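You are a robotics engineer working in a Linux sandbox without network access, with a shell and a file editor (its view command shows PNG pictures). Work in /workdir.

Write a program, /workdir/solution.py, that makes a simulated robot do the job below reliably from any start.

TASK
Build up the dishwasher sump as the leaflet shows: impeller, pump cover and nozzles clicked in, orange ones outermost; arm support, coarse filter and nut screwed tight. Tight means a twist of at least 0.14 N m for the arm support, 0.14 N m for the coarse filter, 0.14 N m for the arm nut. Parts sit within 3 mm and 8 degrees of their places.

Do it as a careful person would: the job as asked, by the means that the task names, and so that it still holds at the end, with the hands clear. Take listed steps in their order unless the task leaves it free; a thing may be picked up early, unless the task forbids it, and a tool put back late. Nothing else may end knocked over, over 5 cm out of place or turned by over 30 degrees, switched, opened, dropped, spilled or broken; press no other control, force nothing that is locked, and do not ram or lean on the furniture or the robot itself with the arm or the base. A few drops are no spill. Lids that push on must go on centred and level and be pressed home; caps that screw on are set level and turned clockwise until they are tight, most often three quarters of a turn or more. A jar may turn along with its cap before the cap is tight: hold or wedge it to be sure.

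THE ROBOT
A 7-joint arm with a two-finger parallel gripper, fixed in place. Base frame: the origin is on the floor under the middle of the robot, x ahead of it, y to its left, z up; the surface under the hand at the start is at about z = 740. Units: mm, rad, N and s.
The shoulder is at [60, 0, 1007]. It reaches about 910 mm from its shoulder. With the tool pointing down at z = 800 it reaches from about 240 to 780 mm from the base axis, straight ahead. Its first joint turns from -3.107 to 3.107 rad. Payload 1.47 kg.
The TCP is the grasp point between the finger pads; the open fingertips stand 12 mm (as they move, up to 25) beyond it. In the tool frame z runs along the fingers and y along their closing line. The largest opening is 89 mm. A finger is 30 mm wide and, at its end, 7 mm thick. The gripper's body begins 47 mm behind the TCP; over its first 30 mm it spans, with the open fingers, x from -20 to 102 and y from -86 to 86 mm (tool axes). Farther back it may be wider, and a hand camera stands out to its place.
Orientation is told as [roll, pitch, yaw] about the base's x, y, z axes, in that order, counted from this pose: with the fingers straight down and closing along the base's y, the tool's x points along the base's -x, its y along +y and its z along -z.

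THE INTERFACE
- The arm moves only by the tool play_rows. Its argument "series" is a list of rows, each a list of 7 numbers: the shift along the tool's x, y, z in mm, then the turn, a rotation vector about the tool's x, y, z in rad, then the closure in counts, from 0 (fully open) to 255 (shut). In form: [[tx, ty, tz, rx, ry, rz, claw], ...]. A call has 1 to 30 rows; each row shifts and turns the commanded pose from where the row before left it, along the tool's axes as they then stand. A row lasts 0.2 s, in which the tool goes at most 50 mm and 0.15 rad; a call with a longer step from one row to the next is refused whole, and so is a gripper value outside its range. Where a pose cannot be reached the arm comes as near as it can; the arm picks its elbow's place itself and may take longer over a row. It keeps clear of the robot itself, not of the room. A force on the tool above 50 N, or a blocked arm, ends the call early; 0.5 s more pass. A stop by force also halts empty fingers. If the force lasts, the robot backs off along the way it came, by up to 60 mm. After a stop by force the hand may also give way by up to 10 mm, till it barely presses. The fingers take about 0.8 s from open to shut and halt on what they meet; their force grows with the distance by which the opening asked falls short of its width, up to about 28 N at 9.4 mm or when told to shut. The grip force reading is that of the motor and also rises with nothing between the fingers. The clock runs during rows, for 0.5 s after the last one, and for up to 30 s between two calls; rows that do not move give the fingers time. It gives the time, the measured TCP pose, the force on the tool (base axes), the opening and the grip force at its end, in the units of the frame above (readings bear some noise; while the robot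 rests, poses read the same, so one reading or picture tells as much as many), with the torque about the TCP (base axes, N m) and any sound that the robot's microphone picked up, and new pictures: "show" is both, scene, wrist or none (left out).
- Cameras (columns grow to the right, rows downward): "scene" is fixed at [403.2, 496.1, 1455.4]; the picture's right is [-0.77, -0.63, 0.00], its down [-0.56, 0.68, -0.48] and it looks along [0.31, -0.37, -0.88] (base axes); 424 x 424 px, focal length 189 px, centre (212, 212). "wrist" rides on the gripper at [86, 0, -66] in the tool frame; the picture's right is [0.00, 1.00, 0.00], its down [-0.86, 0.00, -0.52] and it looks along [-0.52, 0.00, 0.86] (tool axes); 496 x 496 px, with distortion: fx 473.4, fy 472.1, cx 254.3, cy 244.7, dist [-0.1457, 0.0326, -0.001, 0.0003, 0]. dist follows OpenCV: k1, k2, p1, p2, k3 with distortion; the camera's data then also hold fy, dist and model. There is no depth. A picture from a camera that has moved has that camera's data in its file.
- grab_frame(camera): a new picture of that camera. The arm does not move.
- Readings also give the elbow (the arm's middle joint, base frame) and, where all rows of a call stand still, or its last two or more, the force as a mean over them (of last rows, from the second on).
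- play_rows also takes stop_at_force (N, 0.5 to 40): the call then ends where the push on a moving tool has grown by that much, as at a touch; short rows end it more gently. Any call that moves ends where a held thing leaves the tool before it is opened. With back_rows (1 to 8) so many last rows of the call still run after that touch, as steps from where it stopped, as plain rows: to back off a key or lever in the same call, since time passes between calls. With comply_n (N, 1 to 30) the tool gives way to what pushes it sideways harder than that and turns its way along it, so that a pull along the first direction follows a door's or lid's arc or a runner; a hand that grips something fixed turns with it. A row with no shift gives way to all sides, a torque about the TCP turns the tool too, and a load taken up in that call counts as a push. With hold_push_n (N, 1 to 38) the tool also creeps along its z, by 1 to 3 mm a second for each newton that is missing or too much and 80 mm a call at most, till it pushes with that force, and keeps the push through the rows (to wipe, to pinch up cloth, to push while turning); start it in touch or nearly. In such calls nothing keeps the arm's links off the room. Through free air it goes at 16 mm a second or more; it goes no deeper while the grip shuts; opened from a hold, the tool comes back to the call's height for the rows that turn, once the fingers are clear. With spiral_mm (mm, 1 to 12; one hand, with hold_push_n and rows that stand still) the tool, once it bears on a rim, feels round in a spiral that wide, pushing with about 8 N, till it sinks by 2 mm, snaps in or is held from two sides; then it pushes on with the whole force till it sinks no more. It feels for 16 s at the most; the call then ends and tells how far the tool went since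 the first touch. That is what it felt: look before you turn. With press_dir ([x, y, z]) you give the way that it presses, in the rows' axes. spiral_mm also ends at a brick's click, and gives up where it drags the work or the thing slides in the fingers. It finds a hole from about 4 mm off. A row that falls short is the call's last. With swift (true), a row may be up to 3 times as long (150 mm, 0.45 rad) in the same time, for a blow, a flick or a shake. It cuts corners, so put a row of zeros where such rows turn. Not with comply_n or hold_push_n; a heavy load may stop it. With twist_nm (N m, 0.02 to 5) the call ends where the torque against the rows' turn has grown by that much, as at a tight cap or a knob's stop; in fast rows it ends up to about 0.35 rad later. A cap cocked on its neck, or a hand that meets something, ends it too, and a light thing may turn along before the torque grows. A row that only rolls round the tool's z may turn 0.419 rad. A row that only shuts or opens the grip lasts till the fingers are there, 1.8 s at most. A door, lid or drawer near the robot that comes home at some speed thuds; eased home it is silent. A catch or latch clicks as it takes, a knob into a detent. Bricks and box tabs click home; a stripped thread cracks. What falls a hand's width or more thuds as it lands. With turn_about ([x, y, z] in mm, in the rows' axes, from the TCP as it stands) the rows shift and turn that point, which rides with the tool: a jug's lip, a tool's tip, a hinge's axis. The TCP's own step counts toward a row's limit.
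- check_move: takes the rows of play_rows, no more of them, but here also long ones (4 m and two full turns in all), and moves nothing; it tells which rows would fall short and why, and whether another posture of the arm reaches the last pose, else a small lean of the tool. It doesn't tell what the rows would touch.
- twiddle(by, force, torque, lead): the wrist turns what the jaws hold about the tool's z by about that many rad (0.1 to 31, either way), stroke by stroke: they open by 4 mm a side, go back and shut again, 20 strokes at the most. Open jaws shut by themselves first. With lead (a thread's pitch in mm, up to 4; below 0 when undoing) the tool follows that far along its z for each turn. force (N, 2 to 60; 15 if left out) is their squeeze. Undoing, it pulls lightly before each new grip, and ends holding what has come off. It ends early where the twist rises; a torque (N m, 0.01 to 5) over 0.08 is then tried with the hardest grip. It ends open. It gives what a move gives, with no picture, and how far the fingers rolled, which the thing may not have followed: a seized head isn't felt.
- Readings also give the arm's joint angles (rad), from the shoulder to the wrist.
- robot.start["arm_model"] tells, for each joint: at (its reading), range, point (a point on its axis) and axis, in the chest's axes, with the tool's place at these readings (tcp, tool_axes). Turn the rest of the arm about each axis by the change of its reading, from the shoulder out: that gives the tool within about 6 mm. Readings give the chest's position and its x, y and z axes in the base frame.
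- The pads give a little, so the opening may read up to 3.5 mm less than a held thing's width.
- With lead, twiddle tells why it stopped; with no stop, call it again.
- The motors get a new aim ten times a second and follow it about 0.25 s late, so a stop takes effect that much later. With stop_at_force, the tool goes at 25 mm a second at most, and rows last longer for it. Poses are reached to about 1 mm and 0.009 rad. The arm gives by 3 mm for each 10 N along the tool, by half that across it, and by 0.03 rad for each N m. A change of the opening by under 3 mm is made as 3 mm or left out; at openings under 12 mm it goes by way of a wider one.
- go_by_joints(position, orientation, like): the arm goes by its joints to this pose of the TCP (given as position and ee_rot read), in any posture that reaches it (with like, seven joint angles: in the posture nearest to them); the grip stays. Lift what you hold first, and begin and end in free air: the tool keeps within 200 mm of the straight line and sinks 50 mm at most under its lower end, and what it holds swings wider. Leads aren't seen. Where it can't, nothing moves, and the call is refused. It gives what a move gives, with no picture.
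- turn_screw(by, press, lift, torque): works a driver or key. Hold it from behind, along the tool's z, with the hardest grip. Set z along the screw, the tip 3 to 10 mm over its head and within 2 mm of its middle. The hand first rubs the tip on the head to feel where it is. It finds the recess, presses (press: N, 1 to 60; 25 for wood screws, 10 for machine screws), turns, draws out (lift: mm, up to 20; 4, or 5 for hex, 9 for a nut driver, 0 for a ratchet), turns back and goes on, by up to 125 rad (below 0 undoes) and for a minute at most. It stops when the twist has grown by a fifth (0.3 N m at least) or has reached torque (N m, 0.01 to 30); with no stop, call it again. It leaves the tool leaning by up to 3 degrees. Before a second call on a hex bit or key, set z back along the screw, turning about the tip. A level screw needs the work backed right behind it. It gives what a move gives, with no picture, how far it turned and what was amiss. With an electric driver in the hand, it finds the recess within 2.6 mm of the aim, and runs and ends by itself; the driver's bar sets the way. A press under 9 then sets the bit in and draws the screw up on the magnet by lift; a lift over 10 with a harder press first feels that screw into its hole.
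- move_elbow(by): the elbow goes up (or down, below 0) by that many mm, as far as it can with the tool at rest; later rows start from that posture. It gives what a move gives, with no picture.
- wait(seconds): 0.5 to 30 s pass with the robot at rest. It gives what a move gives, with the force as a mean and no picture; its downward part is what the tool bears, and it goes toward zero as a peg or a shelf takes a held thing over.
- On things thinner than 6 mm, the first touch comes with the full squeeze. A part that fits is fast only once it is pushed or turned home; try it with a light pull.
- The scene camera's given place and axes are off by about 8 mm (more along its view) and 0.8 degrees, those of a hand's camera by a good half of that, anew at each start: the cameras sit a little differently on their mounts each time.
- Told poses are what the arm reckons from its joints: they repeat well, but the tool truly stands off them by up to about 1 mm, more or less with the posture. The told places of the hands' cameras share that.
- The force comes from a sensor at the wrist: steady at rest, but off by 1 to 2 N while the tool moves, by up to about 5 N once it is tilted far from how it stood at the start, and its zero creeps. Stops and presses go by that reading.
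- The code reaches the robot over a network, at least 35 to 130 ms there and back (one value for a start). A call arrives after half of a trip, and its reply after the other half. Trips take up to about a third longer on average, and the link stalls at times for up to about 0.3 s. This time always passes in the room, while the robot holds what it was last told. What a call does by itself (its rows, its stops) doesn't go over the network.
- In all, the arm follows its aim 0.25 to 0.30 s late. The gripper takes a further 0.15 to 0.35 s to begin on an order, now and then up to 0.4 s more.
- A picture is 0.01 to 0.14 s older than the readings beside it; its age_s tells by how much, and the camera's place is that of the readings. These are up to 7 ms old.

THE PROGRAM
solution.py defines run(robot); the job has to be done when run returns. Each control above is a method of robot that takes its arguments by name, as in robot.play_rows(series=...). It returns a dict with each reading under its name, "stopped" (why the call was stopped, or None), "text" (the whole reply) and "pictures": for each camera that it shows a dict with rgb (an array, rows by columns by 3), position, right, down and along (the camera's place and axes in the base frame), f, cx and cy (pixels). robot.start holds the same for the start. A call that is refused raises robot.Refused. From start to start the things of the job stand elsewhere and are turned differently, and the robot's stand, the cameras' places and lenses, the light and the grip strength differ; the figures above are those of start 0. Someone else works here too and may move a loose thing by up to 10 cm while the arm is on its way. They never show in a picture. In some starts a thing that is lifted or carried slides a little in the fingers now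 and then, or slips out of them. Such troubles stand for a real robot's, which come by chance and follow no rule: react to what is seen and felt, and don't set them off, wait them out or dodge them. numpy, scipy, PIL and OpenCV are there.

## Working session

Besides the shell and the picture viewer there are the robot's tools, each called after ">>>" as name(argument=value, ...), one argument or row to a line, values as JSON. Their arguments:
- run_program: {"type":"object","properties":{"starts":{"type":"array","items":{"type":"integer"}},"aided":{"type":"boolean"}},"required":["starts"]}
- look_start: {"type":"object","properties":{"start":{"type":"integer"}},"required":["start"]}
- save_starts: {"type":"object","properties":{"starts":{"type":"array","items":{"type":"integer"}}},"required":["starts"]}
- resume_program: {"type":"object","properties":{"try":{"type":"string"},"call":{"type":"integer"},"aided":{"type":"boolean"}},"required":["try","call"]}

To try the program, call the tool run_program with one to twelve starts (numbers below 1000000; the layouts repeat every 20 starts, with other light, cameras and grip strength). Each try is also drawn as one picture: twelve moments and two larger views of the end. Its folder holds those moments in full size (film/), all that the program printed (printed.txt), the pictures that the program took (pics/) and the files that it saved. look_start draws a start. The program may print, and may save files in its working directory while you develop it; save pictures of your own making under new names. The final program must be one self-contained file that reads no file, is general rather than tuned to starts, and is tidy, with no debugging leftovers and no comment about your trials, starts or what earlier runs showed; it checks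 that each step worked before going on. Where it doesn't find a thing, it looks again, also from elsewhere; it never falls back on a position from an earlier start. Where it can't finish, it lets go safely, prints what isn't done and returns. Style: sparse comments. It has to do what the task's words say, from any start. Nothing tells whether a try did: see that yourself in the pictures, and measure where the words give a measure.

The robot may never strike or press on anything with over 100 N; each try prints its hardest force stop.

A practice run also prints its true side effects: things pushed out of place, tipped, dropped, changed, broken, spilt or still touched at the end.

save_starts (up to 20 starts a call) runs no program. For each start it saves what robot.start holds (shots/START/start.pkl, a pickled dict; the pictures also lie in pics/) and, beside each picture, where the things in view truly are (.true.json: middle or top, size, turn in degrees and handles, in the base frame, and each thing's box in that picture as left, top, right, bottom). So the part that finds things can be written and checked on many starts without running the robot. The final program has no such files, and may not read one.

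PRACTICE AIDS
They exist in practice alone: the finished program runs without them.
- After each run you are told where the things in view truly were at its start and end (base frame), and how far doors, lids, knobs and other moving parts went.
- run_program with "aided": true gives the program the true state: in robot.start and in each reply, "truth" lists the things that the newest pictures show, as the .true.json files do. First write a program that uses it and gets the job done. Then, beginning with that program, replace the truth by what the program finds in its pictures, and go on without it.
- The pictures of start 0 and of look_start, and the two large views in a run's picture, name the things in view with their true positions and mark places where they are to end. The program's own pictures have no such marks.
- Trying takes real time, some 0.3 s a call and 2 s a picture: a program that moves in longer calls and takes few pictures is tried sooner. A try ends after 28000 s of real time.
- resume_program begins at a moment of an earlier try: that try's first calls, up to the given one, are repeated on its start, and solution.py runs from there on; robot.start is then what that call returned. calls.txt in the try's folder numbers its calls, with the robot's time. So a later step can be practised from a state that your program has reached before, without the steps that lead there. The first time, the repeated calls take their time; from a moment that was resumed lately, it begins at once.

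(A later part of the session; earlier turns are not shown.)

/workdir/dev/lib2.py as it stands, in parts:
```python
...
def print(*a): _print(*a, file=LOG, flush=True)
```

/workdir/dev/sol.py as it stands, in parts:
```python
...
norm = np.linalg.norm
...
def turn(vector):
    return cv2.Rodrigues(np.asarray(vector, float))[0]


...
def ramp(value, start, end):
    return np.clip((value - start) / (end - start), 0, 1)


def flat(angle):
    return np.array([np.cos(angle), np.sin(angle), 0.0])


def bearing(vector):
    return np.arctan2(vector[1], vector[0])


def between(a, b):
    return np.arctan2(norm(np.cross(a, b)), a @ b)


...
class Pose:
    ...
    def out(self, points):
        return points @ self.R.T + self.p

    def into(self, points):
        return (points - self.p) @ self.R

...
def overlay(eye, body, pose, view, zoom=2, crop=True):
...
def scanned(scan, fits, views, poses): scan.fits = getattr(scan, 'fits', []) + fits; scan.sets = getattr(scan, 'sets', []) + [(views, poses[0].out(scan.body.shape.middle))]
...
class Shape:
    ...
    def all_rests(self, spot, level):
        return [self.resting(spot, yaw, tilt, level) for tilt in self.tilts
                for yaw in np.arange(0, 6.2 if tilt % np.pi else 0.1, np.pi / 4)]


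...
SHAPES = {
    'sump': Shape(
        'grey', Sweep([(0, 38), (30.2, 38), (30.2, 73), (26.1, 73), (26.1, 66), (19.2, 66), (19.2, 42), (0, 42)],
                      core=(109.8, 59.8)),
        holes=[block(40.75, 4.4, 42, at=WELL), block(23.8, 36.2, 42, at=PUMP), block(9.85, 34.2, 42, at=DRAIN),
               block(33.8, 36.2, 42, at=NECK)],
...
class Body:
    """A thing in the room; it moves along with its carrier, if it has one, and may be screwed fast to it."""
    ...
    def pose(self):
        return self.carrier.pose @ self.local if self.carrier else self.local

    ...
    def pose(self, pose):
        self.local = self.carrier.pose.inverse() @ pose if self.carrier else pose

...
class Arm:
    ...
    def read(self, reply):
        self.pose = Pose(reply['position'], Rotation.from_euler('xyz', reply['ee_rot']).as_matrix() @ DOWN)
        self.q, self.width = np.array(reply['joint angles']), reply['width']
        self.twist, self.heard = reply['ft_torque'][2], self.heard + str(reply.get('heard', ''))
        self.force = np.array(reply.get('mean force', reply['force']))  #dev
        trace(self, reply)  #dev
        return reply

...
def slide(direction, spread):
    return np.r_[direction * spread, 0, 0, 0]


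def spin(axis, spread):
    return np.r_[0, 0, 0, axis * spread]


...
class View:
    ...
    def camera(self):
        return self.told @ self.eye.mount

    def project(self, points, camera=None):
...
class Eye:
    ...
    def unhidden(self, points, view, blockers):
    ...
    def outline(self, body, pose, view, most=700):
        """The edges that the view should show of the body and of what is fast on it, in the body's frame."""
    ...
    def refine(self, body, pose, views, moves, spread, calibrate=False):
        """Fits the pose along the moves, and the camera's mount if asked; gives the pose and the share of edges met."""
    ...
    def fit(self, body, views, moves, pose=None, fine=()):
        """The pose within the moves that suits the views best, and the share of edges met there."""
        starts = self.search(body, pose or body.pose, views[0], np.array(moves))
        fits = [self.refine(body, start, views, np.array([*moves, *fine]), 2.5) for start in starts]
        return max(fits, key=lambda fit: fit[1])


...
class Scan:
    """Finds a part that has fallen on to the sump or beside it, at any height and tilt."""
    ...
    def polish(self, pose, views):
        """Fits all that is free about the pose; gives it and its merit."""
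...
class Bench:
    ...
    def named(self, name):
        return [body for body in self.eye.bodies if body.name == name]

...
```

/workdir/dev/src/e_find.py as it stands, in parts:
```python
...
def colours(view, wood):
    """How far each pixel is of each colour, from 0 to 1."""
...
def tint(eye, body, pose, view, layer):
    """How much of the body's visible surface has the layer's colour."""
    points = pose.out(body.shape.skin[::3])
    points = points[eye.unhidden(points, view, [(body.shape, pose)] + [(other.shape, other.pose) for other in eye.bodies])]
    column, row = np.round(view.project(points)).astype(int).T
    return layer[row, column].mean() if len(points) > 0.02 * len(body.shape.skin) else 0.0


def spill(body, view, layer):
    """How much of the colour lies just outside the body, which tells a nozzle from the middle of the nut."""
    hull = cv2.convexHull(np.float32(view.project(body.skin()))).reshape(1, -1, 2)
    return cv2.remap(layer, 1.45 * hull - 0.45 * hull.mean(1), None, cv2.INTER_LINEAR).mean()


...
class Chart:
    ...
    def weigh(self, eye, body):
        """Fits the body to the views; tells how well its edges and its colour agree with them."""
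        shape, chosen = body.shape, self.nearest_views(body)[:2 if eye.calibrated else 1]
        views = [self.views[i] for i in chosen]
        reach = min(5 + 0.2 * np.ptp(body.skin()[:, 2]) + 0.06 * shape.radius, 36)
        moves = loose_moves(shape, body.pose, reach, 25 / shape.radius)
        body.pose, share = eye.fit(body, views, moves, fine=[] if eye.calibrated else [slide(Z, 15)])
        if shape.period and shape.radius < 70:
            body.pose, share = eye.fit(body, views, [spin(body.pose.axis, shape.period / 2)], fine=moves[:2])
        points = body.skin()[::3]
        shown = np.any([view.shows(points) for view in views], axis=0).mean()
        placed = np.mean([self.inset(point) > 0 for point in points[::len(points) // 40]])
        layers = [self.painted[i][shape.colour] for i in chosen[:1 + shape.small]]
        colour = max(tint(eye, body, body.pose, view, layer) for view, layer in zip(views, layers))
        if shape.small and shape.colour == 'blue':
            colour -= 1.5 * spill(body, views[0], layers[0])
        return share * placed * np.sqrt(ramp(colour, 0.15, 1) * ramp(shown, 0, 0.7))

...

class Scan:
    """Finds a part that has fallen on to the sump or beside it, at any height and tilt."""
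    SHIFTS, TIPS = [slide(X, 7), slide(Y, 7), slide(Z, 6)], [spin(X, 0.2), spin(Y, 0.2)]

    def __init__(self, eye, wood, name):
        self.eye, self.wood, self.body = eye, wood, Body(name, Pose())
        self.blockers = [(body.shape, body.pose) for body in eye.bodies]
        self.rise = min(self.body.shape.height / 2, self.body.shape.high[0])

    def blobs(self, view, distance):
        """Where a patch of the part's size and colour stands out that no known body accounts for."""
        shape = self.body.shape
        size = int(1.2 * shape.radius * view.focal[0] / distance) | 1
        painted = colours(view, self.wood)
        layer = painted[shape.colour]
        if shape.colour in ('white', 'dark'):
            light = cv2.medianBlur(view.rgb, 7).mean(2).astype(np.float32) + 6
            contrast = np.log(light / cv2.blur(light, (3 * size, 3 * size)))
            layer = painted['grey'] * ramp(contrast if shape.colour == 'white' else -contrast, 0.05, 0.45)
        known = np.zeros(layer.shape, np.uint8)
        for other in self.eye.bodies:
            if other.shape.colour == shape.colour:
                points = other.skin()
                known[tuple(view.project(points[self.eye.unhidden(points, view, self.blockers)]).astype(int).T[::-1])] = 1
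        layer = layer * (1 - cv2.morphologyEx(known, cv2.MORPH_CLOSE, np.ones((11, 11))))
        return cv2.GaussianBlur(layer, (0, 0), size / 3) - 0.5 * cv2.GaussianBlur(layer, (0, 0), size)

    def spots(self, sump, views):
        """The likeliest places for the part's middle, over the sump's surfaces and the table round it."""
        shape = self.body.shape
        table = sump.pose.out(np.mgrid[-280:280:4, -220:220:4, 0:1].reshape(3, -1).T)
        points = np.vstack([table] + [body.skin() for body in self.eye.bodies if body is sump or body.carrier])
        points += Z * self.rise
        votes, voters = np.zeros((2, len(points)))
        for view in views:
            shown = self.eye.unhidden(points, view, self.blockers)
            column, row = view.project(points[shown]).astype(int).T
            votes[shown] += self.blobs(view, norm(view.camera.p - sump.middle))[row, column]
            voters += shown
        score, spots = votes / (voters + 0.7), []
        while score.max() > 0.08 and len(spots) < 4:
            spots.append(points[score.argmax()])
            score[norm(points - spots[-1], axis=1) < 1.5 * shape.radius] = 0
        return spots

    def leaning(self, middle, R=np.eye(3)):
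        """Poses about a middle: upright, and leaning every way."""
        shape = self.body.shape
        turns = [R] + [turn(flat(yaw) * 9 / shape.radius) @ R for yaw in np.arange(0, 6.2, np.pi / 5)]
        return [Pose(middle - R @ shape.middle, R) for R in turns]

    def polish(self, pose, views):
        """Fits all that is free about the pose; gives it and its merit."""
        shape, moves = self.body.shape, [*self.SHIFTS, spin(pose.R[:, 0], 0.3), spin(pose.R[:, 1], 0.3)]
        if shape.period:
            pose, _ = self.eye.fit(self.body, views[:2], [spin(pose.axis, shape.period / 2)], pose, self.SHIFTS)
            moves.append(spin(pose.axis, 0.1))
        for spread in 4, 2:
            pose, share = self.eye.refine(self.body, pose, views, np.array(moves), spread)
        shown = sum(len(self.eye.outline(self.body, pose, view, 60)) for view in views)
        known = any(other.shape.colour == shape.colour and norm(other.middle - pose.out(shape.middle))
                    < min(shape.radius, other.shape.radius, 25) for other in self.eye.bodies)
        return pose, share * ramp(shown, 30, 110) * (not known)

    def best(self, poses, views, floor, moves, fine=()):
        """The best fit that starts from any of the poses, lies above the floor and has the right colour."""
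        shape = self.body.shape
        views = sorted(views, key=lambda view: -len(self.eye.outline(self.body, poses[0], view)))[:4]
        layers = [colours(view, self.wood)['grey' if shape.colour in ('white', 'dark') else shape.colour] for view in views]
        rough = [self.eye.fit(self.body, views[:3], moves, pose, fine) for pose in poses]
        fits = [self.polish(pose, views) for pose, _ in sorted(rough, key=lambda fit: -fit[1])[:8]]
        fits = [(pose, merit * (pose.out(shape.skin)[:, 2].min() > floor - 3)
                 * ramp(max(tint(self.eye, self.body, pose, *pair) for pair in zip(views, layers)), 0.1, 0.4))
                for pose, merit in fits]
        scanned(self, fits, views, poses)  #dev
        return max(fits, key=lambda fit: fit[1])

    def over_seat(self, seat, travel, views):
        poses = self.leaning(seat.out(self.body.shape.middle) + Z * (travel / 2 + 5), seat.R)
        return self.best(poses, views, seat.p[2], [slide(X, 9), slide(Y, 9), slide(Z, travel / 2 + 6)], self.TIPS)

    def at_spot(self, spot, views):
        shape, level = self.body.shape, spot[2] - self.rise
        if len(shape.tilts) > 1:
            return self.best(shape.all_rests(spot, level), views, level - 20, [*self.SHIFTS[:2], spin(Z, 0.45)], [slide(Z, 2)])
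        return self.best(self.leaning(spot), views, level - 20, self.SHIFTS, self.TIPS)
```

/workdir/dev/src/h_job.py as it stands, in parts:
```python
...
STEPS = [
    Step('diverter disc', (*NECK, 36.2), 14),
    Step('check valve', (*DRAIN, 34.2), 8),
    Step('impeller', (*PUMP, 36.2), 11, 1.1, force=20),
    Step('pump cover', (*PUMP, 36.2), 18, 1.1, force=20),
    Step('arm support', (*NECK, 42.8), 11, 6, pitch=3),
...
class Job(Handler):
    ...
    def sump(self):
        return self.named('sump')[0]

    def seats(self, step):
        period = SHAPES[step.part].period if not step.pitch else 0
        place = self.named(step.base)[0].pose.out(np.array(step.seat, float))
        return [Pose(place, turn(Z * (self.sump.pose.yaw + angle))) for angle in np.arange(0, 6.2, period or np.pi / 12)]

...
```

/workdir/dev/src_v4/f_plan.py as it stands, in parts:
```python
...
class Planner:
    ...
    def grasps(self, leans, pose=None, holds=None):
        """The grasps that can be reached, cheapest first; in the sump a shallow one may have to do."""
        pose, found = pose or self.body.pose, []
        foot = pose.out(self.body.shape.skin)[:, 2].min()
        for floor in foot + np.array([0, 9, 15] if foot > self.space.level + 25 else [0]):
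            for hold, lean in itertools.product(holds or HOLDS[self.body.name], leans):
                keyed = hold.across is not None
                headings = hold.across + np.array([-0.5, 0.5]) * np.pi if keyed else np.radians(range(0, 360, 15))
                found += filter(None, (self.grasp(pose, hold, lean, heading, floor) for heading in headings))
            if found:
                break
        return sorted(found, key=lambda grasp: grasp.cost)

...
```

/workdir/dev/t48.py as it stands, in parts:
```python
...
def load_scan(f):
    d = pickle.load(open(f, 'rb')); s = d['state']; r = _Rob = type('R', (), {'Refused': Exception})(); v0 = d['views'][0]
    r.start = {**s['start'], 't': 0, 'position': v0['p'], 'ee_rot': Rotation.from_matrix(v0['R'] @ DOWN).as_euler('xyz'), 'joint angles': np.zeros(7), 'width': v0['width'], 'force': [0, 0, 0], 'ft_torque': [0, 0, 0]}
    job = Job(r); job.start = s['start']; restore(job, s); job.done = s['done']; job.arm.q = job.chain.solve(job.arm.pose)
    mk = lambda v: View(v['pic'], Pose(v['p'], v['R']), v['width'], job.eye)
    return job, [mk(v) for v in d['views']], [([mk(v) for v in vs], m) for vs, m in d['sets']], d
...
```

```bash
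cd /workdir/runs && for k in 138 139; do echo "## $k"; grep -E "DROP|SCAN|RESULT|TROUBLE|search|left the|route|thud" 029_start$k/log.txt | sed 's/Hold(width=[^)]*)//; s/\(\.[0-9]\)[0-9]\{5,\}/\1/g' | cut -c1-170 | awk '/DROP/{f=1} f'; done
```

```text
## 138
[154 420] DROP bearing ring hover [ 65.01  -0.04 163.46]
[156 423] TROUBLE dropped
[160 429] search bearing ring 2 []
[184 526] SCAN #47 bearing ring [0.45, 0.21, 0.14, 0.27, 0.16] at [ 64.27  -2.28 142.27] ERR [ 0.05 -1.09 -0.83] tilt 25.3/26.0 yaw 89.4/-119.0
[184 526] route bearing ring [480.05  87.91 882.17]  0.0 3.1 [494.75 245.44 739.9 ]
[195 555] route bearing ring [494.75 245.44 744.9 ]  0.0 1.3 None
[208 577] RESULT bearing ring d ok
[208 577] route spray arm [345.26  49.31 749.9 ]  0.0 5.1 [ 654.75 -274.56  739.9 ]
[222 608] route spray arm [ 654.75 -274.56  749.9 ]  0.0 1.0 None
[235 633] RESULT spray arm s ok
[235 633] route blue nozzle [628.1  149.2  749.55]  0.0 2.4 None
[244 655] DROP blue nozzle hover [ 16.44  -0.4  140.3 ]
[246 658] TROUBLE dropped
[250 664] search blue nozzle 2 []
[266 716] SCAN #76 blue nozzle [0.15, 0.55] at [ 28.21   7.08 140.22] ERR [-0.48 -0.43  0.12] tilt 88.6/90.0 yaw 125.1/-145.0
[266 716] route blue nozzle [471.52  51.57 880.12]  59.9 4.0 [ 505.69 -191.26  748.22]
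[278 750] route blue nozzle [ 514.75 -194.56  748.22]  85.0 2.2 [ 514.75 -194.56  739.9 ]
[289 770] route blue nozzle [ 514.75 -194.56  749.55]  0.0 1.5 None
[306 805] RESULT blue nozzle d ok
[306 805] route blue nozzle [279.89  37.73 749.55]  -29.9 1.9 [ 514.75 -194.56  739.9 ]
[317 830] route blue nozzle [ 514.75 -194.56  749.55]  0.0 1.5 None
[326 846] DROP blue nozzle hover [-29.58   1.75 137.66]
[328 849] TROUBLE dropped
[332 855] search blue nozzle 2 []
[348 906] SCAN #103 blue nozzle [0.17, 0.49] at [-41.4    6.22 140.71] ERR [ 0.44 -0.88 -0.39] tilt 89.7/90.0 yaw -109.4/160.0
[348 906] route blue nozzle [473.44 -17.88 880.61]  85.0 3.6 [ 514.75 -194.56  739.9 ]
[360 936] route blue nozzle [ 514.75 -194.56  749.55]  0.0 1.5 None
[376 968] RESULT blue nozzle d ok
[376 968] route orange nozzle [406.02 230.09 749.55]  0.0 2.3 None
[385 993]    . play_ {'series': 2} p [476.3, -50.9, 913.0] F [-0.2  0.2  0. ] T [-0.01, -0.02, -0.01] w 26.8  {'heard': 'thud'} 
[386 994] DROP orange nozzle hover [-74.51   5.36 139.2 ]
[388 997] TROUBLE dropped
[392 1004] search orange nozzle 2 []
[405 1036] SCAN #122 orange nozzle [-0.1] at [-76.22   1.63 137.14] 
[423 1088] search orange nozzle 12 []
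[435 1119] search orange nozzle 12 []
[435 1119] TROUBLE the orange nozzle was not found
[435 1119] RESULT orange nozzle d FAILED the orange nozzle was not found
[444 1144] route blue nozzle [256.56 211.85 749.55]  0.0 2.2 None
[453 1166] DROP blue nozzle hover [ 14.45   0.85 138.18]
[455 1169] TROUBLE dropped
[459 1176] search blue nozzle 2 []
[475 1227] SCAN #133 blue nozzle [0.09, 0.58] at [ 19.42 -12.82 140.72] ERR [ 0.63 -0.47 -0.38] tilt 89.9/90.0 yaw 23.0/-67.0
[475 1227] route blue nozzle [491.63  43.53 880.62]  85.0 3.6 [ 514.75 -194.56  739.9 ]
[486 1257] route blue nozzle [ 514.75 -194.56  749.55]  0.0 1.5 None
[502 1289] RESULT blue nozzle d ok
[502 1289] route blue nozzle [518.63 559.86 749.55]  10.0 1.6 [474.75 325.44 739.9 ]
[513 1312] route blue nozzle [474.75 325.44 749.55]  0.0 1.5 None
[522 1329] DROP blue nozzle hover [-30.5    2.76 138.68]
[524 1332] TROUBLE dropped
[528 1339] search blue nozzle 2 []
[545 1397] SCAN #157 blue nozzle [0.01, 0.56] at [119.14  48.63  77.59] ERR [ 0.02 -0.31 -0.51] tilt 90.3/90.0 yaw 176.2/87.0
[545 1397] TROUBLE there is no way to take the blue nozzle
[545 1397] RESULT blue nozzle d FAILED there is no way to take the blue nozzle
[545 1397] route orange nozzle [324.82 444.71 749.55]  0.0 1.5 None
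[554 1428] DROP orange nozzle hover [-74.86   4.28 138.57]
[556 1430] TROUBLE dropped
[560 1437] search orange nozzle 2 []
[582 1521] SCAN #166 orange nozzle [-0.1, 0.47, 0.26] at [-124.74   -7.23   77.97] ERR [-0.02 -0.99 -0.13] tilt 89.4/90.0 yaw -133.4/-42.0
[582 1521] TROUBLE there is no way to take the orange nozzle
[582 1521] RESULT orange nozzle d FAILED there is no way to take the orange nozzle
[582 1521] route thrust washer [258.09 343.73 743.5 ]  0.0 1.7 None
[591 1549] DROP thrust washer travel [ 65.12   0.14 181.  ]
[593 1552] TROUBLE dropped
[597 1559] search thrust washer 2 []
[617 1634] SCAN #170 thrust washer [0.17, 0.13, 0.17, 0.16, 0.11] at [-14.58 -11.96  72.04] ERR [  37.33 -145.61   -4.06] tilt 37.4/12.0 yaw 5.0/-74.0
[631 1674] search thrust washer 12 []
[643 1705] search thrust washer 12 []
[643 1705] TROUBLE the thrust washer was not found
[643 1705] RESULT thrust washer d FAILED the thrust washer was not found
[643 1705] route arm nut [336.32 529.14 747.85]  0.0 1.1 None
[652 1724] DROP arm nut hover [ 64.93  -0.07 162.72]
[654 1727] TROUBLE dropped
[658 1736] search arm nut 2 []
[685 1845] SCAN #178 arm nut [0.25, 0.43, 0.16, 0.2, 0.19] at [ 65.23  -0.05 156.21] ERR [-0.1  -0.11 -4.89] tilt 178.0/0.0 yaw 175.3/29.0
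[685 1845] route arm nut [477.9   88.89 896.11]  150.0 1.7 [ 508.66 -199.67  754.75]
[688 1859] route arm nut [479.84  83.53 895.66]  0.0 1.1 None
[690 1866] route arm nut [477.63  91.02 895.66]  0.0 1.1 None
[768 2066] RESULT arm nut d ok
## 139
[156 391] DROP bearing ring travel [ 64.54   0.73 182.5 ]
[158 394] TROUBLE dropped
[162 400] search bearing ring 2 []
[186 498] SCAN #41 bearing ring [0.13, 0.19, 0.38, 0.14, 0.1] at [ -16.31 -203.49   12.07] ERR [-227.89   21.62  -69.79] tilt 20.3/148.0 yaw -2.2/18.0
[186 498] TROUBLE there is no way to take the bearing ring
[186 498] RESULT bearing ring d FAILED there is no way to take the bearing ring
```

```bash
cd /workdir/dev && cat > t55.py <<'E'
from t48 import *
def truth_mid(job, d, name):
    c = [t for v in d['views'] + [v for vs, _ in d['sets'] for v in vs] for t in v['truth'] or [] if t['name'].endswith(name) and not any(norm(k.middle - t['centre']) < 6 for k in job.named(name))]
    c = [t for t in c if norm((np.array(t['centre']) - job.sump.middle)[:2]) < 300]
    return c[0] if c else None
def crop(v, p, r=50, size=240):
    u = v.project(np.array(p, float)).astype(int)
    if (u < 0).any() or (u > 495).any(): return np.zeros((size, size, 3), np.uint8)
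    return cv2.resize(cv2.copyMakeBorder((255 * (v.rgb[..., ::-1] / 255.) ** .75).astype(np.uint8), r, r, r, r, 0)[u[1]:u[1] + 2 * r, u[0]:u[0] + 2 * r], (size, size), interpolation=cv2.INTER_CUBIC)
if __name__ == '__main__':
  rows = []
  for f in sys.argv[1:]:
    job, views, sets, d = load_scan('/workdir/runs/%s.pkl' % f); t = truth_mid(job, d, d['name'])
    if t is None: print(f, 'no truth'); t = dict(centre=job.sump.pose.out(np.array([-124.7, -7, 78])), tilt=0)
    p = np.array(t['centre']); print(f, d['name'], job.sump.pose.into(p), t['tilt'], 'spots', [job.sump.pose.into(m).round() for _, m in sets[1:]])
    vs = [v for v in sets[0][0][:3] + views if (v.project(p) > 0).all() and (v.project(p) < 495).all()]
    rows.append(np.hstack([crop(v, p, 70, 200) for v in (vs * 8)[:8]]))
  cv2.imwrite('/workdir/tmp/a.jpg', np.vstack(rows))
E
python3 t55.py 029_start133/s064 029_start133/s140 029_start135/s131 029_start138/s122 029_start138/s170 029_start139/s041 029_start135/s115
```

```text
029_start133/s064 blue nozzle [-63.07 -29.96 104.23] 0 spots [array([-89.,  -8., 126.]), array([-67., -41., 100.]), array([-95.,   1., 103.]), array([-35., -19.,  95.])]
029_start133/s140 arm nut [ 65.15  -0.25 161.23] 0 spots [array([ 62.,  -5., 153.]), array([ 76.,  -2., 129.]), array([ 58.,  17., 141.]), array([ 83., -51.,  77.])]
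029_start135/s131 arm nut [ 65.93  -0.45 161.62] 0 spots [array([ 62.,  -2., 163.]), array([ 76.,   2., 141.]), array([ 75.,  -3., 116.]), array([ 55., -15., 141.])]
029_start138/s122 no truth
029_start138/s122 orange nozzle [-124.7   -7.    78. ] 0 spots []
029_start138/s170 thrust washer [131.74  22.5   76.1 ] 12 spots [array([ 79., -24.,  73.]), array([-16., -16.,  73.]), array([131., -20.,  73.]), array([ 43., -20.,  73.])]
029_start139/s041 bearing ring [ 7.07 24.23 81.86] 148 spots [array([  2., -77.,  71.]), array([ -24., -204.,    5.]), array([-129.,    2.,   71.]), array([-75., -77.,  71.])]
029_start135/s115 orange nozzle [-41.55 -76.49  78.62] 90 spots [array([-43., -77.,  76.])]
```

View /workdir/tmp/a.jpg

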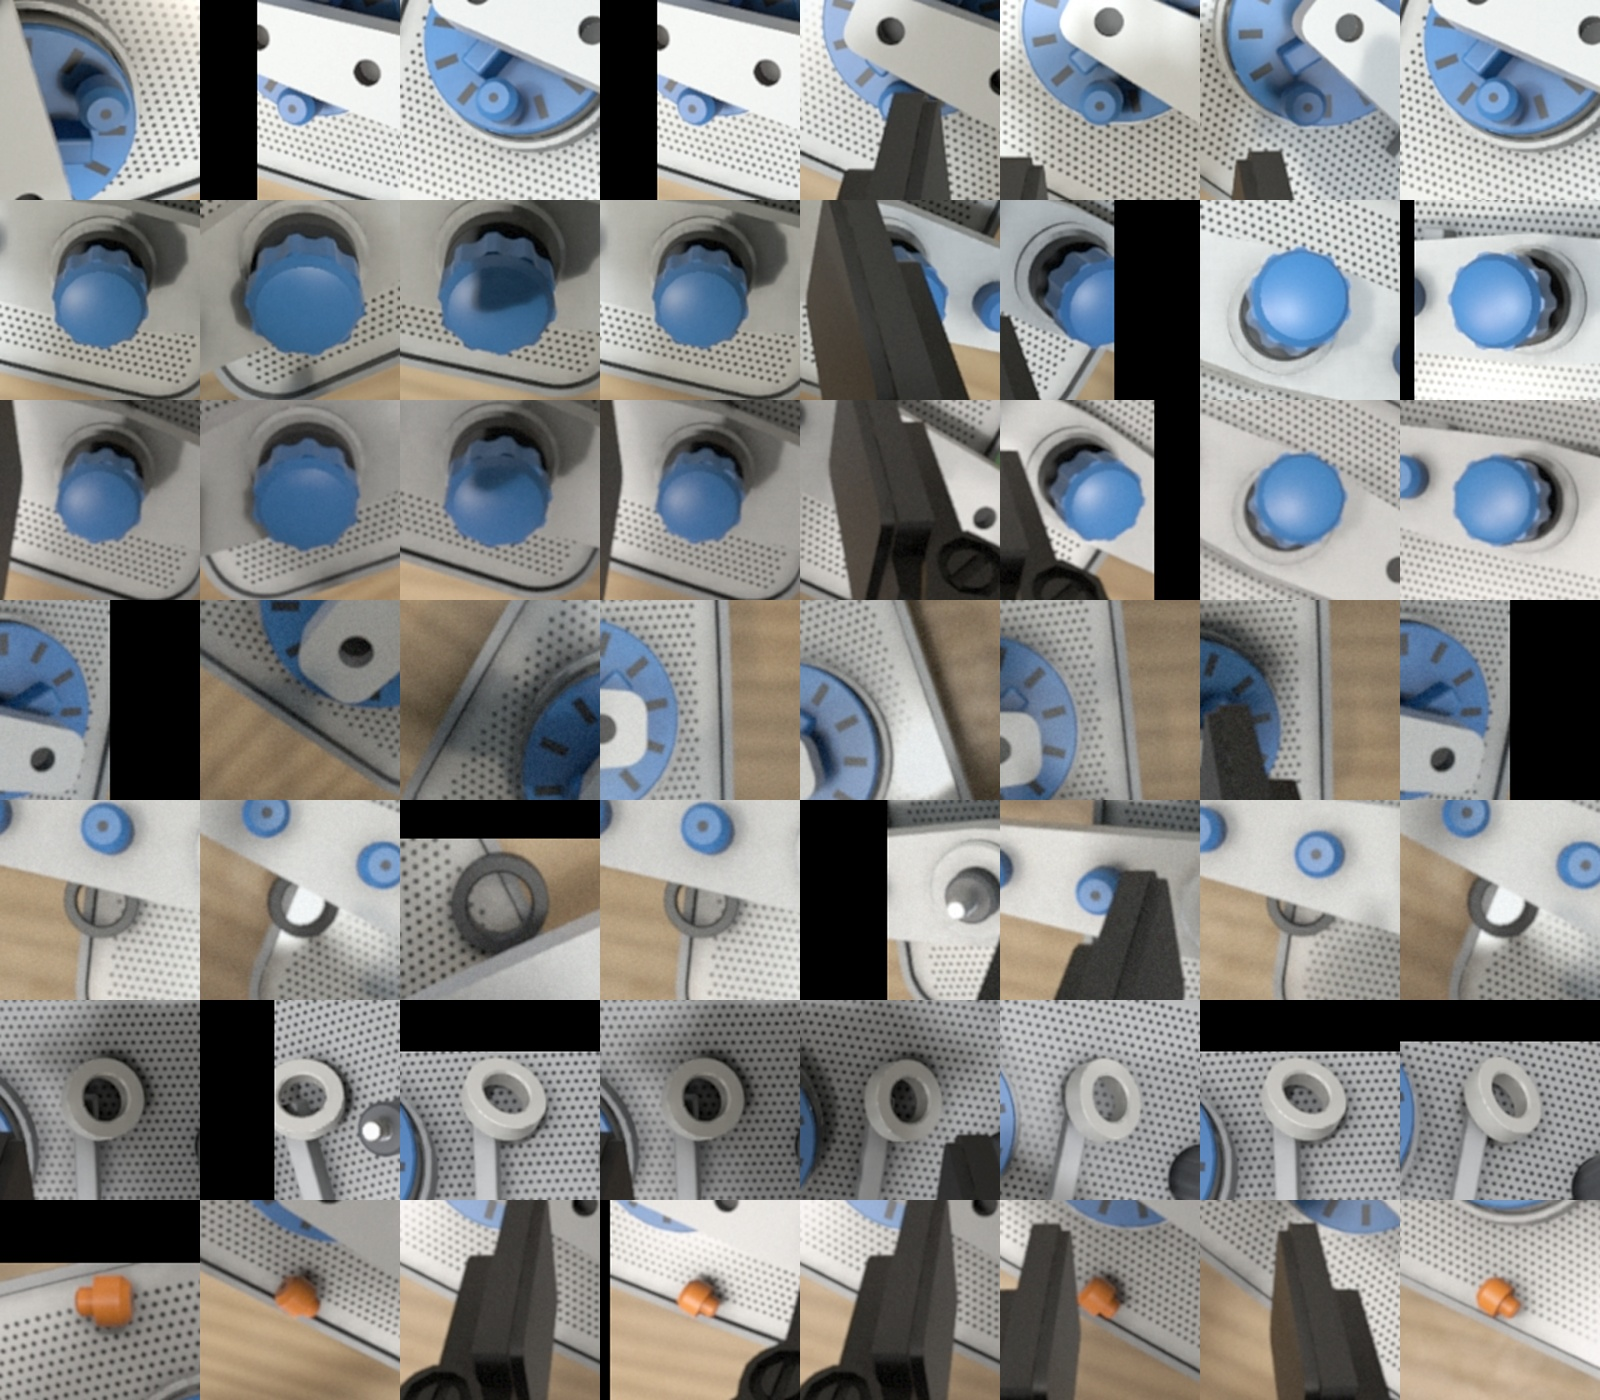

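```bash
cd /workdir/dev && cat > t56.py <<'E'
from t55 import *
rows = []
for f in ['029_start133/s140', '029_start135/s131', '029_start138/s178']:
    job, views, sets, d = load_scan('/workdir/runs/%s.pkl' % f); t = truth_mid(job, d, d['name']); step = STEPS[job.done]
    scan, seat = Scan(job.eye, job.wood, step.part), job.seats(step)[0]; b = scan.body; vs = sets[0][0]
    pose = seat + Z * step.catch
    print(f, 'truth', np.array(t['centre']) - pose.out(b.shape.middle), [round(float(norm(v.camera.p - pose.p))) for v in vs])
    for v in vs + views[:3]:
        p, s = job.eye.fit(b, [v], [slide(X, 2), slide(Y, 2)], pose); print('   single %.2f' % s, p.p - pose.p, len(job.eye.outline(b, p, v)))
    p, s = job.eye.fit(b, vs, [slide(X, 2), slide(Y, 2), slide(Z, 5)], pose); print('   multi %.2f' % s, p.p - pose.p)
    p2, s = scan.polish(p, vs); print('   polish %.2f' % s, p2.p - pose.p, np.degrees(between(p2.axis, Z)))
    rows.append(np.hstack([cv2.resize(overlay(job.eye, b, p, v, 3), (300, 300)) for v in (vs + views)[:5]]))
cv2.imwrite('/workdir/tmp/a.jpg', np.vstack(rows))
E
python3 t56.py; grep -h "arm nut share" ../runs/028*/log.txt | cut -c1-60 | awk '{print $3, $8}' | tr '\n' ' '
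```

```text
029_start133/s140 truth [-0.25 -0.15  1.28] [242, 191, 191, 237]
   single 0.53 [0.01 0.41 0.  ] 311
   single 0.53 [-0.49  1.28  0.  ] 310
   single 0.48 [0.16 0.75 0.  ] 310
   single 0.63 [-0.48  0.31  0.  ] 309
   single 0.53 [0.01 0.41 0.  ] 311
   single 0.68 [0.56 0.8  0.  ] 51
   single 0.63 [-0.49  1.33  0.  ] 189
   multi 0.41 [0.55 0.78 1.18]
   polish 0.49 [-0.42  0.97 -0.46] 1.3668334469226935
029_start135/s131 truth [-0.66 -0.8   1.67] [259, 210, 210, 210]
   single 0.61 [-0.05  0.05  0.  ] 311
   single 0.47 [-0.48  0.47  0.  ] 310
   single 0.53 [0.53 0.52 0.  ] 310
   single 0.47 [-0.6  -0.08  0.  ] 309
   single 0.61 [-0.05  0.05  0.  ] 311
   single 0.00 [0. 0. 0.] 0
   single 0.66 [0.24 0.25 0.  ] 276
   multi 0.48 [-0.23  0.15 -0.66]
   polish 0.48 [-0.28  0.43 -0.71] 1.0097066098373886
029_start138/s178 truth [0.14 0.34 1.15] [197, 243, 197, 198]
   single 0.44 [ 0.18 -0.42  0.  ] 310
   single 0.54 [0.01 0.33 0.  ] 310
   single 0.49 [-0.13  0.06  0.  ] 309
   single 0.49 [0.46 0.15 0.  ] 309
   single 0.61 [ 0.27 -0.53  0.  ] 224
   single 0.67 [ 0.28 -0.11  0.  ] 298
   single 0.00 [0. 0. 0.] 0
   multi 0.47 [ 0.11 -0.03 -0.36]
   polish 0.49 [-0.17  0.1  -0.36] 1.2903611583570138
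measure 0.63 still 0.54 sunk 0.55 slid 0.55 measure 0.57 still 0.53 sunk 0.55 slid 0.56 here 0.61 there 0.28 seated 0.68 measure 0.54 still 0.51 sunk 0.55 slid 0.48 seated 0.62 measure 0.56 still 0.60 sunk 0.60 slid 0.60 seated 0.60 measure 0.54 still 0.60 sunk 0.54 slid 0.60 seated 0.66 measure 0.50 still 0.55 sunk 0.57 slid 0.56 seated 0.51 measure 0.60 still 0.67 sunk 0.63 slid 0.64 seated 0.70 measure 0.48 still 0.57 sunk 0.52 slid 0.59 seated 0.64 measure 0.61 still 0.63 sunk 0.63 slid 0.63 seated 0.72 
```

View /workdir/tmp/a.jpg

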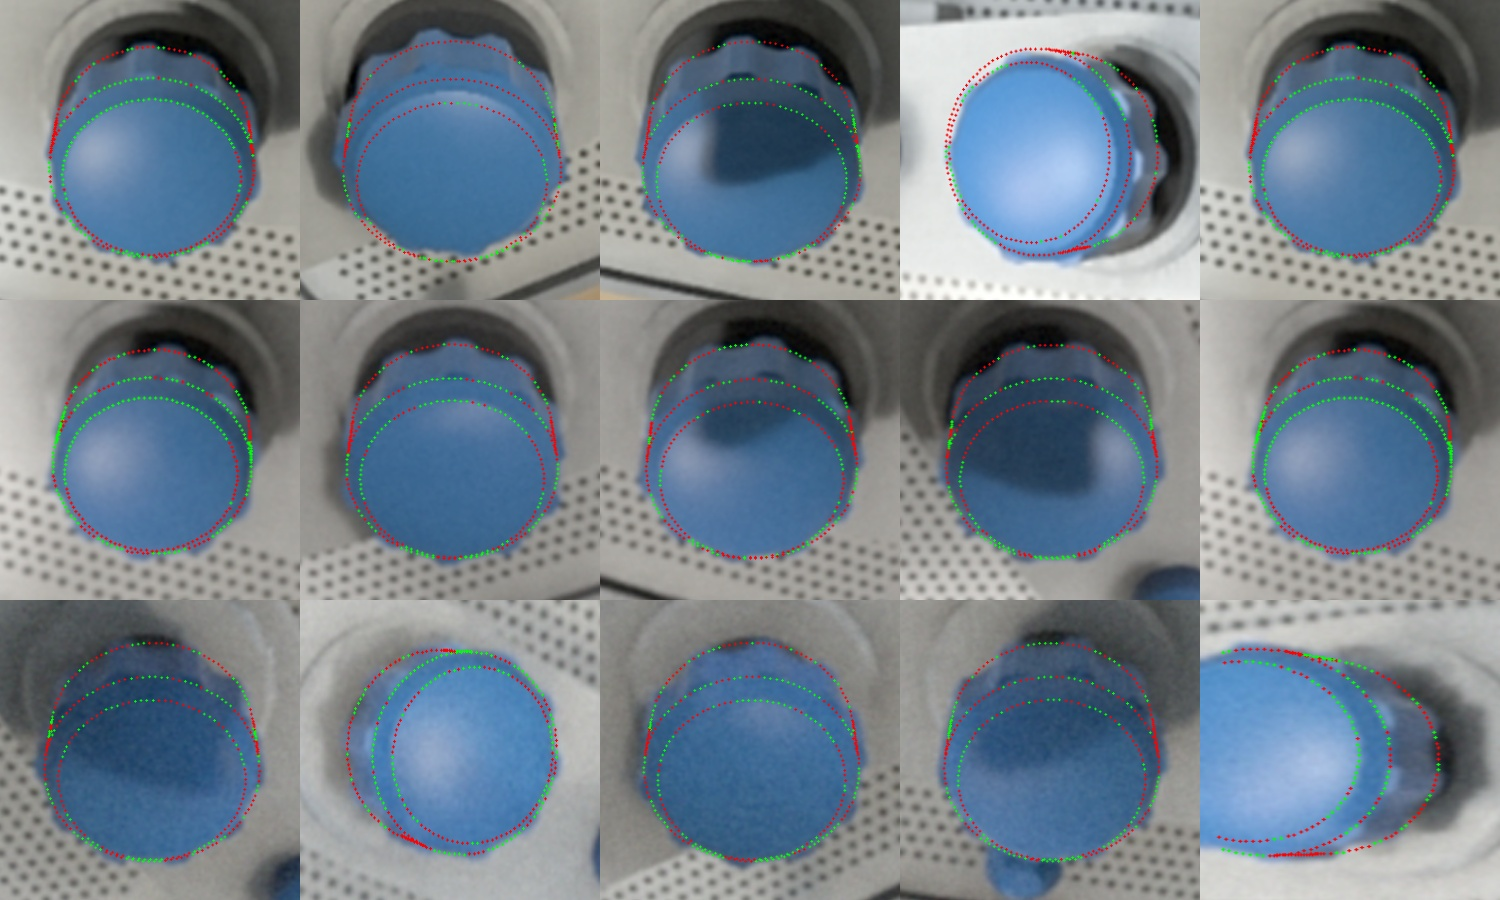

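```bash
cd /workdir/dev && python3 - <<'E'
p='src/e_find.py'; s=open(p).read()
old=s[s.index("class Scan:"):]
new='''class Scan:
    """Finds a part that has fallen on to the sump or beside it, at any height and tilt."""
    SHIFTS, TIPS = [slide(X, 7), slide(Y, 7), slide(Z, 6)], [spin(X, 0.2), spin(Y, 0.2)]

    def __init__(self, eye, wood, name):
        self.eye, self.wood, self.body, self.shape = eye, wood, Body(name, Pose()), SHAPES[name]
        self.blockers = [(body.shape, body.pose) for body in eye.bodies]
        self.rise = min(self.shape.height / 2, self.shape.high[0])
        self.vivid = self.shape.colour not in ('white', 'grey', 'dark')
        self.known_edges = functools.cache(self.known_edges)

    def known_edges(self, view):
        """A mask of the edges that known bodies account for."""
        mask = np.zeros(view.size[::-1], np.uint8)
        for body in self.eye.bodies:
            edges = self.eye.outline(body, body.pose, view, 4000)
            ends = [view.project(body.pose.out(edges[:, :3] + side * body.shape.step * edges[:, 3:])) for side in (-0.6, 0.6)]
            cv2.polylines(mask, np.round(np.stack(ends, 1)).astype(np.int32), False, 1, 3)
        return mask

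    def colour_votes(self, view, points):
        """How far a patch of the part's size and colour stands out at the points, known bodies apart."""
        size = 1.2 * self.shape.radius * view.focal[0] / np.median(norm(points - view.camera.p, axis=1))
        known = np.zeros(view.size[::-1], np.uint8)
        for other in self.eye.bodies:
            if other.shape.colour == self.shape.colour:
                skin = other.skin()
                known[tuple(view.project(skin[self.eye.unhidden(skin, view, self.blockers)]).astype(int).T[::-1])] = 1
        layer = colours(view, self.wood)[self.shape.colour] * (1 - cv2.morphologyEx(known, cv2.MORPH_CLOSE, np.ones((11, 11))))
        column, row = view.project(points).astype(int).T
        return (cv2.GaussianBlur(layer, (0, 0), size / 3) - 0.5 * cv2.GaussianBlur(layer, (0, 0), size))[row, column]

    def edge_votes(self, view, points):
        """How far a circle of the part's size runs round the points, known edges apart."""
        field = cv2.GaussianBlur(view.field(1) * (1 - self.known_edges(view))[..., None], (0, 0), 3)
        votes = 0
        for angle in np.arange(24) * np.pi / 12:
            rim = points + (self.shape.high[0] - 1) * flat(angle)
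            pixels = view.project(rim)
            twice = 2 * bearing((view.project(rim + flat(angle + np.pi / 2)) - pixels).T)
            column, row = np.clip(pixels, 0, view.size - 1).astype(int).T
            votes -= field[row, column, 0] * np.cos(twice) + field[row, column, 1] * np.sin(twice)
        return votes / 24

    def spots(self, sump, views):
        """The likeliest places for the part's middle, over the sump's surfaces and the table round it."""
        table = sump.pose.out(np.mgrid[-280:280:4, -220:220:4, 0:1].reshape(3, -1).T)
        points = np.vstack([table] + [body.skin() for body in self.eye.bodies if body is sump or body.carrier])
        points += Z * self.rise
        votes, voters = np.zeros((2, len(points)))
        for view in views:
            shown = self.eye.unhidden(points, view, self.blockers)
            votes[shown] += (self.colour_votes if self.vivid else self.edge_votes)(view, points[shown])
            voters += shown
        score, spots = votes / (voters + 0.7), []
        self.top = []  #dev
        while score.max() > 0.08 and len(spots) < 4:
            spots.append(points[score.argmax()])
            self.top.append(score.max())  #dev
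            score[norm(points - spots[-1], axis=1) < 1.5 * self.shape.radius] = 0
        return spots

    def leaning(self, middle, R=np.eye(3)):
        """Poses about a middle: upright, and leaning every way."""
        turns = [R] + [turn(flat(yaw) * 9 / self.shape.radius) @ R for yaw in np.arange(0, 6.2, np.pi / 5)]
        return [Pose(middle - R @ self.shape.middle, R) for R in turns]

    def polish(self, pose, views):
        """Fits all that is free about the pose."""
        moves = [*self.SHIFTS, spin(pose.R[:, 0], 0.3), spin(pose.R[:, 1], 0.3)]
        if self.shape.period:
            pose, _ = self.eye.fit(self.body, views[:2], [spin(pose.axis, self.shape.period / 2)], pose, self.SHIFTS)
            moves.append(spin(pose.axis, 0.1))
        for spread in 4, 2:
            pose, _ = self.eye.refine(self.body, pose, views, np.array(moves), spread)
        return pose

    def merit(self, pose, views, layers):
        """How well the part's edges and colour show at the pose, and no known body's."""
        body, counts, shares, new = self.body, [], [], []
        for view in views:
            column, row = view.project(pose.out(self.eye.outline(body, pose, view)[:, :3])).astype(int).T
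            counts.append(min(len(row), 60) + 1e-9)
            new += list(1 - self.known_edges(view)[row, column])
            shares.append(self.eye.refine(body, pose, [view], np.array([slide(axis, 0.25) for axis in view.camera.R.T[:2]]), 1.5)[1])
        if sum(counts) < 30:
            return 0.0
        colour, stray = max((tint(self.eye, body, pose, *pair), spill(body, pose, *pair)) for pair in zip(views, layers))
        share = np.average(shares, weights=counts) + 0.12 * self.vivid * ramp(colour - stray, 0.4, 0.7)
        self.notes = np.average(shares, weights=counts), np.mean(new), colour, stray  #dev
        return share * ramp(sum(counts), 30, 110) * ramp(np.mean(new), 0.2, 0.5) * ramp(colour, 0.1, 0.4)

    def best(self, poses, views, floor, moves, fine=()):
        """The best fit above the floor that starts from any of the poses, and its merit."""
        views = sorted(views, key=lambda view: -len(self.eye.outline(self.body, poses[0], view)))[:4]
        layers = [colours(view, self.wood)[self.shape.colour if self.vivid else 'grey'] for view in views]
        rough = [self.eye.fit(self.body, views[:3], moves, pose, fine) for pose in poses]
        fits = [self.polish(pose, views) for pose, _ in sorted(rough, key=lambda fit: -fit[1])[:8]]
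        fits = [(pose, self.merit(pose, views, layers) * (pose.out(self.shape.skin)[:, 2].min() > floor - 3)) for pose in fits]
        scanned(self, fits, views, poses)  #dev
        self.merit(max(fits, key=lambda fit: fit[1])[0], views, layers)  #dev
        return max(fits, key=lambda fit: fit[1])

    def over_seat(self, seat, travel, views):
        poses = self.leaning(seat.out(self.shape.middle) + Z * (travel / 2 + 5), seat.R)
        return self.best(poses, views, seat.p[2], [slide(X, 9), slide(Y, 9), slide(Z, travel / 2 + 6)], self.TIPS)

    def at_spot(self, spot, views):
        level = spot[2] - self.rise
        if len(self.shape.tilts) > 1:
            return self.best(self.shape.all_rests(spot, level), views, level - 20, [*self.SHIFTS[:2], spin(Z, 0.45)], [slide(Z, 2)])
        return self.best(self.leaning(spot), views, level - 20, self.SHIFTS, self.TIPS)
'''
s=s.replace(old,new)
s=s.replace('''def spill(body, view, layer):
    """How much of the colour lies just outside the body, which tells a nozzle from the middle of the nut."""
    hull = cv2.convexHull(np.float32(view.project(body.skin()))).reshape(1, -1, 2)''','''def spill(body, pose, view, layer):
    """How much of the colour lies just outside the body, which tells a nozzle from the middle of the nut."""
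    hull = cv2.convexHull(np.float32(view.project(pose.out(body.shape.skin)))).reshape(1, -1, 2)''')
s=s.replace("spill(body, views[0], layers[0])","spill(body, body.pose, views[0], layers[0])")
open(p,'w').write(s)
p='src/f_plan.py'; s=open(p).read()
s=s.replace("[0, 9, 15] if foot","[0, 3, 5, 9, 15] if foot")
open(p,'w').write(s)
E
cat > t49.py <<'E'
from t55 import *
for f in sorted(sum((glob.glob('/workdir/runs/%s.pkl' % a) for a in sys.argv[1:]), [])):
    job, views, sets, d = load_scan(f); step = STEPS[job.done]; t = truth_mid(job, d, d['name']); t0 = time.time()
    scan, seat = Scan(job.eye, job.wood, step.part), job.seats(step)[0]; scan.notes = ()
    def desc(pose, merit):
        e = norm(pose.out(scan.shape.middle) - t['centre']) if t else 99; tl = np.degrees(between(pose.axis, Z))
        return '%.2f%s(%s)' % (merit, '' if e > 5 else '*' if abs(tl - t['tilt']) < 15 else '~', ' '.join('%.2f' % x for x in scan.notes))
    out = [desc(*scan.over_seat(seat, step.travel, sets[0][0] + views))]
    spots = scan.spots(job.sump, views) if scan.shape.radius < 40 else []
    for sp, sc in zip(spots, getattr(scan, 'top', [])):
        near = [vs for vs, m in sets[1:] if norm((m - sp)[:2]) < 20]
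        out.append('| %.2f d%.0f ' % (sc, norm(sp - t['centre']) if t else 999) + (desc(*scan.at_spot(sp, near[0] if near else views)) if len(out) < 3 and '*' not in out[0] else ''))
    print(f[18:-4].replace('start', ''), step.part[:9], *out, '%.0fs' % (time.time() - t0), flush=True)
E
export OMP_NUM_THREADS=1 OPENBLAS_NUM_THREADS=1; timeout 560 python3 t49.py '027*/s[0-9]*' '029_start139/s[0-9]*' '029_start138/s[0-9]*' > ../tmp/a.txt 2>&1 & sleep 2; timeout 560 python3 t49.py '029_start13[35]/s[0-9]*'; wait; cat ../tmp/a.txt
```

```text
133/s043 bearing r 0.71*(0.71 0.53 1.00 1.00) | 0.12 d148  | 0.11 d105  | 0.09 d121  | 0.09 d156  7s
133/s053 blue nozz 0.00(0.12 0.72 0.00 0.00) | 0.68 d1 0.88*(0.76 1.00 0.87 0.00) | 0.16 d86 0.29(0.27 0.57 0.96 0.52) | 0.16 d93  | 0.14 d72  16s
133/s064 blue nozz 0.09(0.12 0.72 0.34 0.13) | 0.16 d40 0.25(0.24 0.72 0.76 0.35) | 0.15 d12 0.25~(0.25 0.86 1.00 0.76) | 0.15 d45  | 0.12 d32  15s
133/s072 orange no 0.00(0.18 0.55 0.00 0.00) | 0.51 d3 0.88*(0.76 0.96 0.77 0.00) | 0.09 d28 0.11(0.16 0.80 0.30 0.22) 15s
133/s088 blue nozz 0.00(0.10 0.78 0.00 0.00) | 0.68 d53 0.89(0.77 1.00 0.90 0.00) | 0.17 d48 0.51(0.46 0.64 1.00 0.48) | 0.16 d55  | 0.14 d16  15s
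133/s114 orange no 0.00(0.19 0.57 0.00 0.00) | 0.50 d2 0.87*(0.75 1.00 0.78 0.00) | 0.10 d310 0.09(0.38 0.29 0.35 0.06) 13s
133/s128 thrust wa 0.75*(0.75 0.50 1.00 1.00) | 0.20 d9  | 0.14 d207  | 0.13 d173  | 0.12 d171  7s
133/s140 arm nut 0.60*(0.48 0.53 0.96 0.00) | 0.64 d6  | 0.52 d34  | 0.17 d27  | 0.11 d100  6s
135/s047 bearing r 0.57*(0.57 0.60 1.00 1.00) | 0.10 d143  | 0.09 d309  | 0.09 d106  | 0.09 d275  6s
135/s057 blue nozz 0.00(0.17 0.63 0.00 0.00) | 0.20 d999 0.43(0.43 0.57 0.92 0.68) | 0.19 d999 0.29(0.29 0.52 0.50 0.60) | 0.16 d999  | 0.14 d999  12s
135/s077 orange no 0.82*(0.70 0.73 0.72 0.00) | 0.57 d2  | 0.08 d28  4s
135/s096 blue nozz 0.42(0.30 0.89 0.86 0.00) | 0.69 d3 0.67*(0.55 0.93 0.96 0.00) | 0.18 d90 0.25(0.24 0.56 0.71 0.27) | 0.15 d101  | 0.15 d94  15s
135/s115 orange no 0.00(0.20 0.51 0.00 0.00) | 0.61 d2 0.64*(0.52 0.91 0.77 0.00) | 0.18 d263 0.10(0.33 0.28 0.50 0.00) 15s
135/s119 thrust wa 0.55*(0.74 0.42 1.00 1.00) | 0.23 d9  | 0.10 d202  | 0.10 d194  | 0.10 d171  8s
135/s131 arm nut 0.55*(0.49 0.47 0.94 0.00) | 0.65 d4  | 0.55 d23  | 0.47 d47  | 0.28 d24  6s
120/s007 diverter  0.92*(0.82 0.49 0.95 0.00) | 0.65 d5  | 0.43 d51  | 0.37 d50  | 0.32 d52  6s
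120/s022 check val 0.61*(0.66 0.43 0.69 0.00) | 0.43 d36  | 0.31 d10  | 0.31 d43  | 0.28 d43  4s
120/s029 impeller 0.74*(0.74 0.91 1.00 1.00) | 0.25 d4  | 0.14 d95  | 0.11 d251  | 0.10 d276  6s
120/s037 pump cove 0.74*(0.74 0.57 1.00 1.00) | 0.18 d13  | 0.12 d90  | 0.11 d166  | 0.10 d212  5s
120/s046 arm suppo 0.76*(0.76 0.77 1.00 1.00) 6s
120/s057 filter sc 0.74*(0.74 0.58 1.00 0.17) 8s
125/s003 diverter  0.96*(0.84 0.60 0.97 0.00) | 0.67 d10  | 0.49 d58  | 0.40 d58  | 0.33 d61  6s
125/s014 check val 0.72*(0.78 0.44 0.80 0.00) | 0.50 d5  | 0.48 d39  | 0.27 d43  | 0.15 d17  4s
125/s033 impeller 0.74*(0.74 0.92 1.00 1.00) | 0.26 d2  | 0.14 d96  | 0.09 d233  6s
125/s041 pump cove 0.79*(0.79 0.61 1.00 1.00) | 0.19 d15  | 0.14 d92  | 0.11 d128  | 0.09 d78  5s
126/s003 diverter  0.92*(0.80 0.67 0.99 0.00) | 0.69 d9  | 0.59 d54  | 0.40 d59  6s
126/s018 check val 0.60*(0.48 0.65 0.74 0.04) | 0.48 d38  | 0.47 d5  | 0.41 d44  | 0.25 d41  4s
126/s039 impeller 0.77*(0.77 0.92 1.00 1.00) | 0.25 d5  | 0.14 d104  | 0.10 d139  | 0.10 d276  6s
126/s047 pump cove 0.30(0.30 0.52 1.00 1.00) | 0.19 d2 0.67*(0.67 0.80 0.98 0.82) | 0.13 d136 0.22(0.22 0.72 1.00 1.00) | 0.10 d126  | 0.10 d192  13s
126/s059 arm suppo 0.12(0.12 0.64 0.69 0.90) 6s
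131/s008 diverter  0.84*(0.80 0.48 0.87 0.00) | 0.64 d5  | 0.42 d49  | 0.37 d53  | 0.32 d53  6s
131/s011 check val 0.52(0.40 0.58 0.71 0.00) | 0.62 d4 0.68*(0.56 0.82 0.90 0.00) | 0.34 d40 0.21(0.44 0.88 0.94 0.12) | 0.30 d51  | 0.20 d44  9s
131/s032 impeller 0.77*(0.77 0.92 1.00 1.00) | 0.25 d3  | 0.09 d102  6s
131/s041 pump cove 0.72*(0.72 0.56 1.00 1.00) | 0.18 d12  | 0.09 d97  5s
131/s054 arm suppo 0.75*(0.75 0.81 0.99 1.00) 5s
138/s047 bearing r 0.59*(0.59 0.63 1.00 1.00) | 0.14 d8  | 0.09 d319  | 0.08 d179  6s
138/s076 blue nozz 0.36~(0.24 0.89 0.75 0.00) | 0.70 d5 0.68*(0.56 0.90 0.99 0.00) | 0.26 d13 0.34(0.22 0.92 0.87 0.00) | 0.19 d119  | 0.19 d120  18s
138/s103 blue nozz 0.44~(0.35 0.85 0.84 0.22) | 0.70 d4 0.62*(0.50 0.87 0.94 0.03) | 0.23 d19 0.38(0.26 0.68 0.89 0.17) | 0.22 d137  | 0.21 d54  15s
138/s122 orange no 0.00(0.23 0.51 0.00 0.00) 6s
138/s133 blue nozz 0.34~(0.22 0.87 0.73 0.02) | 0.70 d2 0.70*(0.58 0.87 0.98 0.00) | 0.31 d18 0.41(0.29 0.66 0.91 0.20) | 0.20 d66  | 0.20 d104  14s
138/s157 blue nozz 0.11(0.11 0.74 0.41 0.09) | 0.66 d1 0.68*(0.56 0.96 0.97 0.00) | 0.20 d203 0.44(0.44 0.46 1.00 0.41) | 0.16 d217  | 0.15 d211  14s
138/s166 orange no 0.00(0.18 0.66 0.00 0.00) | 0.64 d3 0.60*(0.48 0.85 0.87 0.00) | 0.14 d28 0.18(0.21 0.77 0.36 0.18) 14s
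138/s170 thrust wa 0.34(0.34 0.59 1.00 1.00) | 0.16 d4 0.68*(0.68 0.67 1.00 0.42) | 0.12 d90 0.36(0.36 0.80 0.88 0.86) | 0.10 d229  | 0.09 d104  15s
138/s178 arm nut 0.52~(0.40 0.62 0.96 0.01) | 0.67 d10 0.57~(0.45 0.63 0.98 0.01) | 0.50 d36 0.38(0.35 0.65 0.78 0.31) | 0.47 d109  | 0.38 d26  10s
139/s041 bearing r 0.24(0.24 0.61 1.00 1.00) | 0.22 d8 0.46(0.46 0.91 1.00 1.00) | 0.08 d85 0.26(0.26 0.53 0.62 0.54) 12s
```

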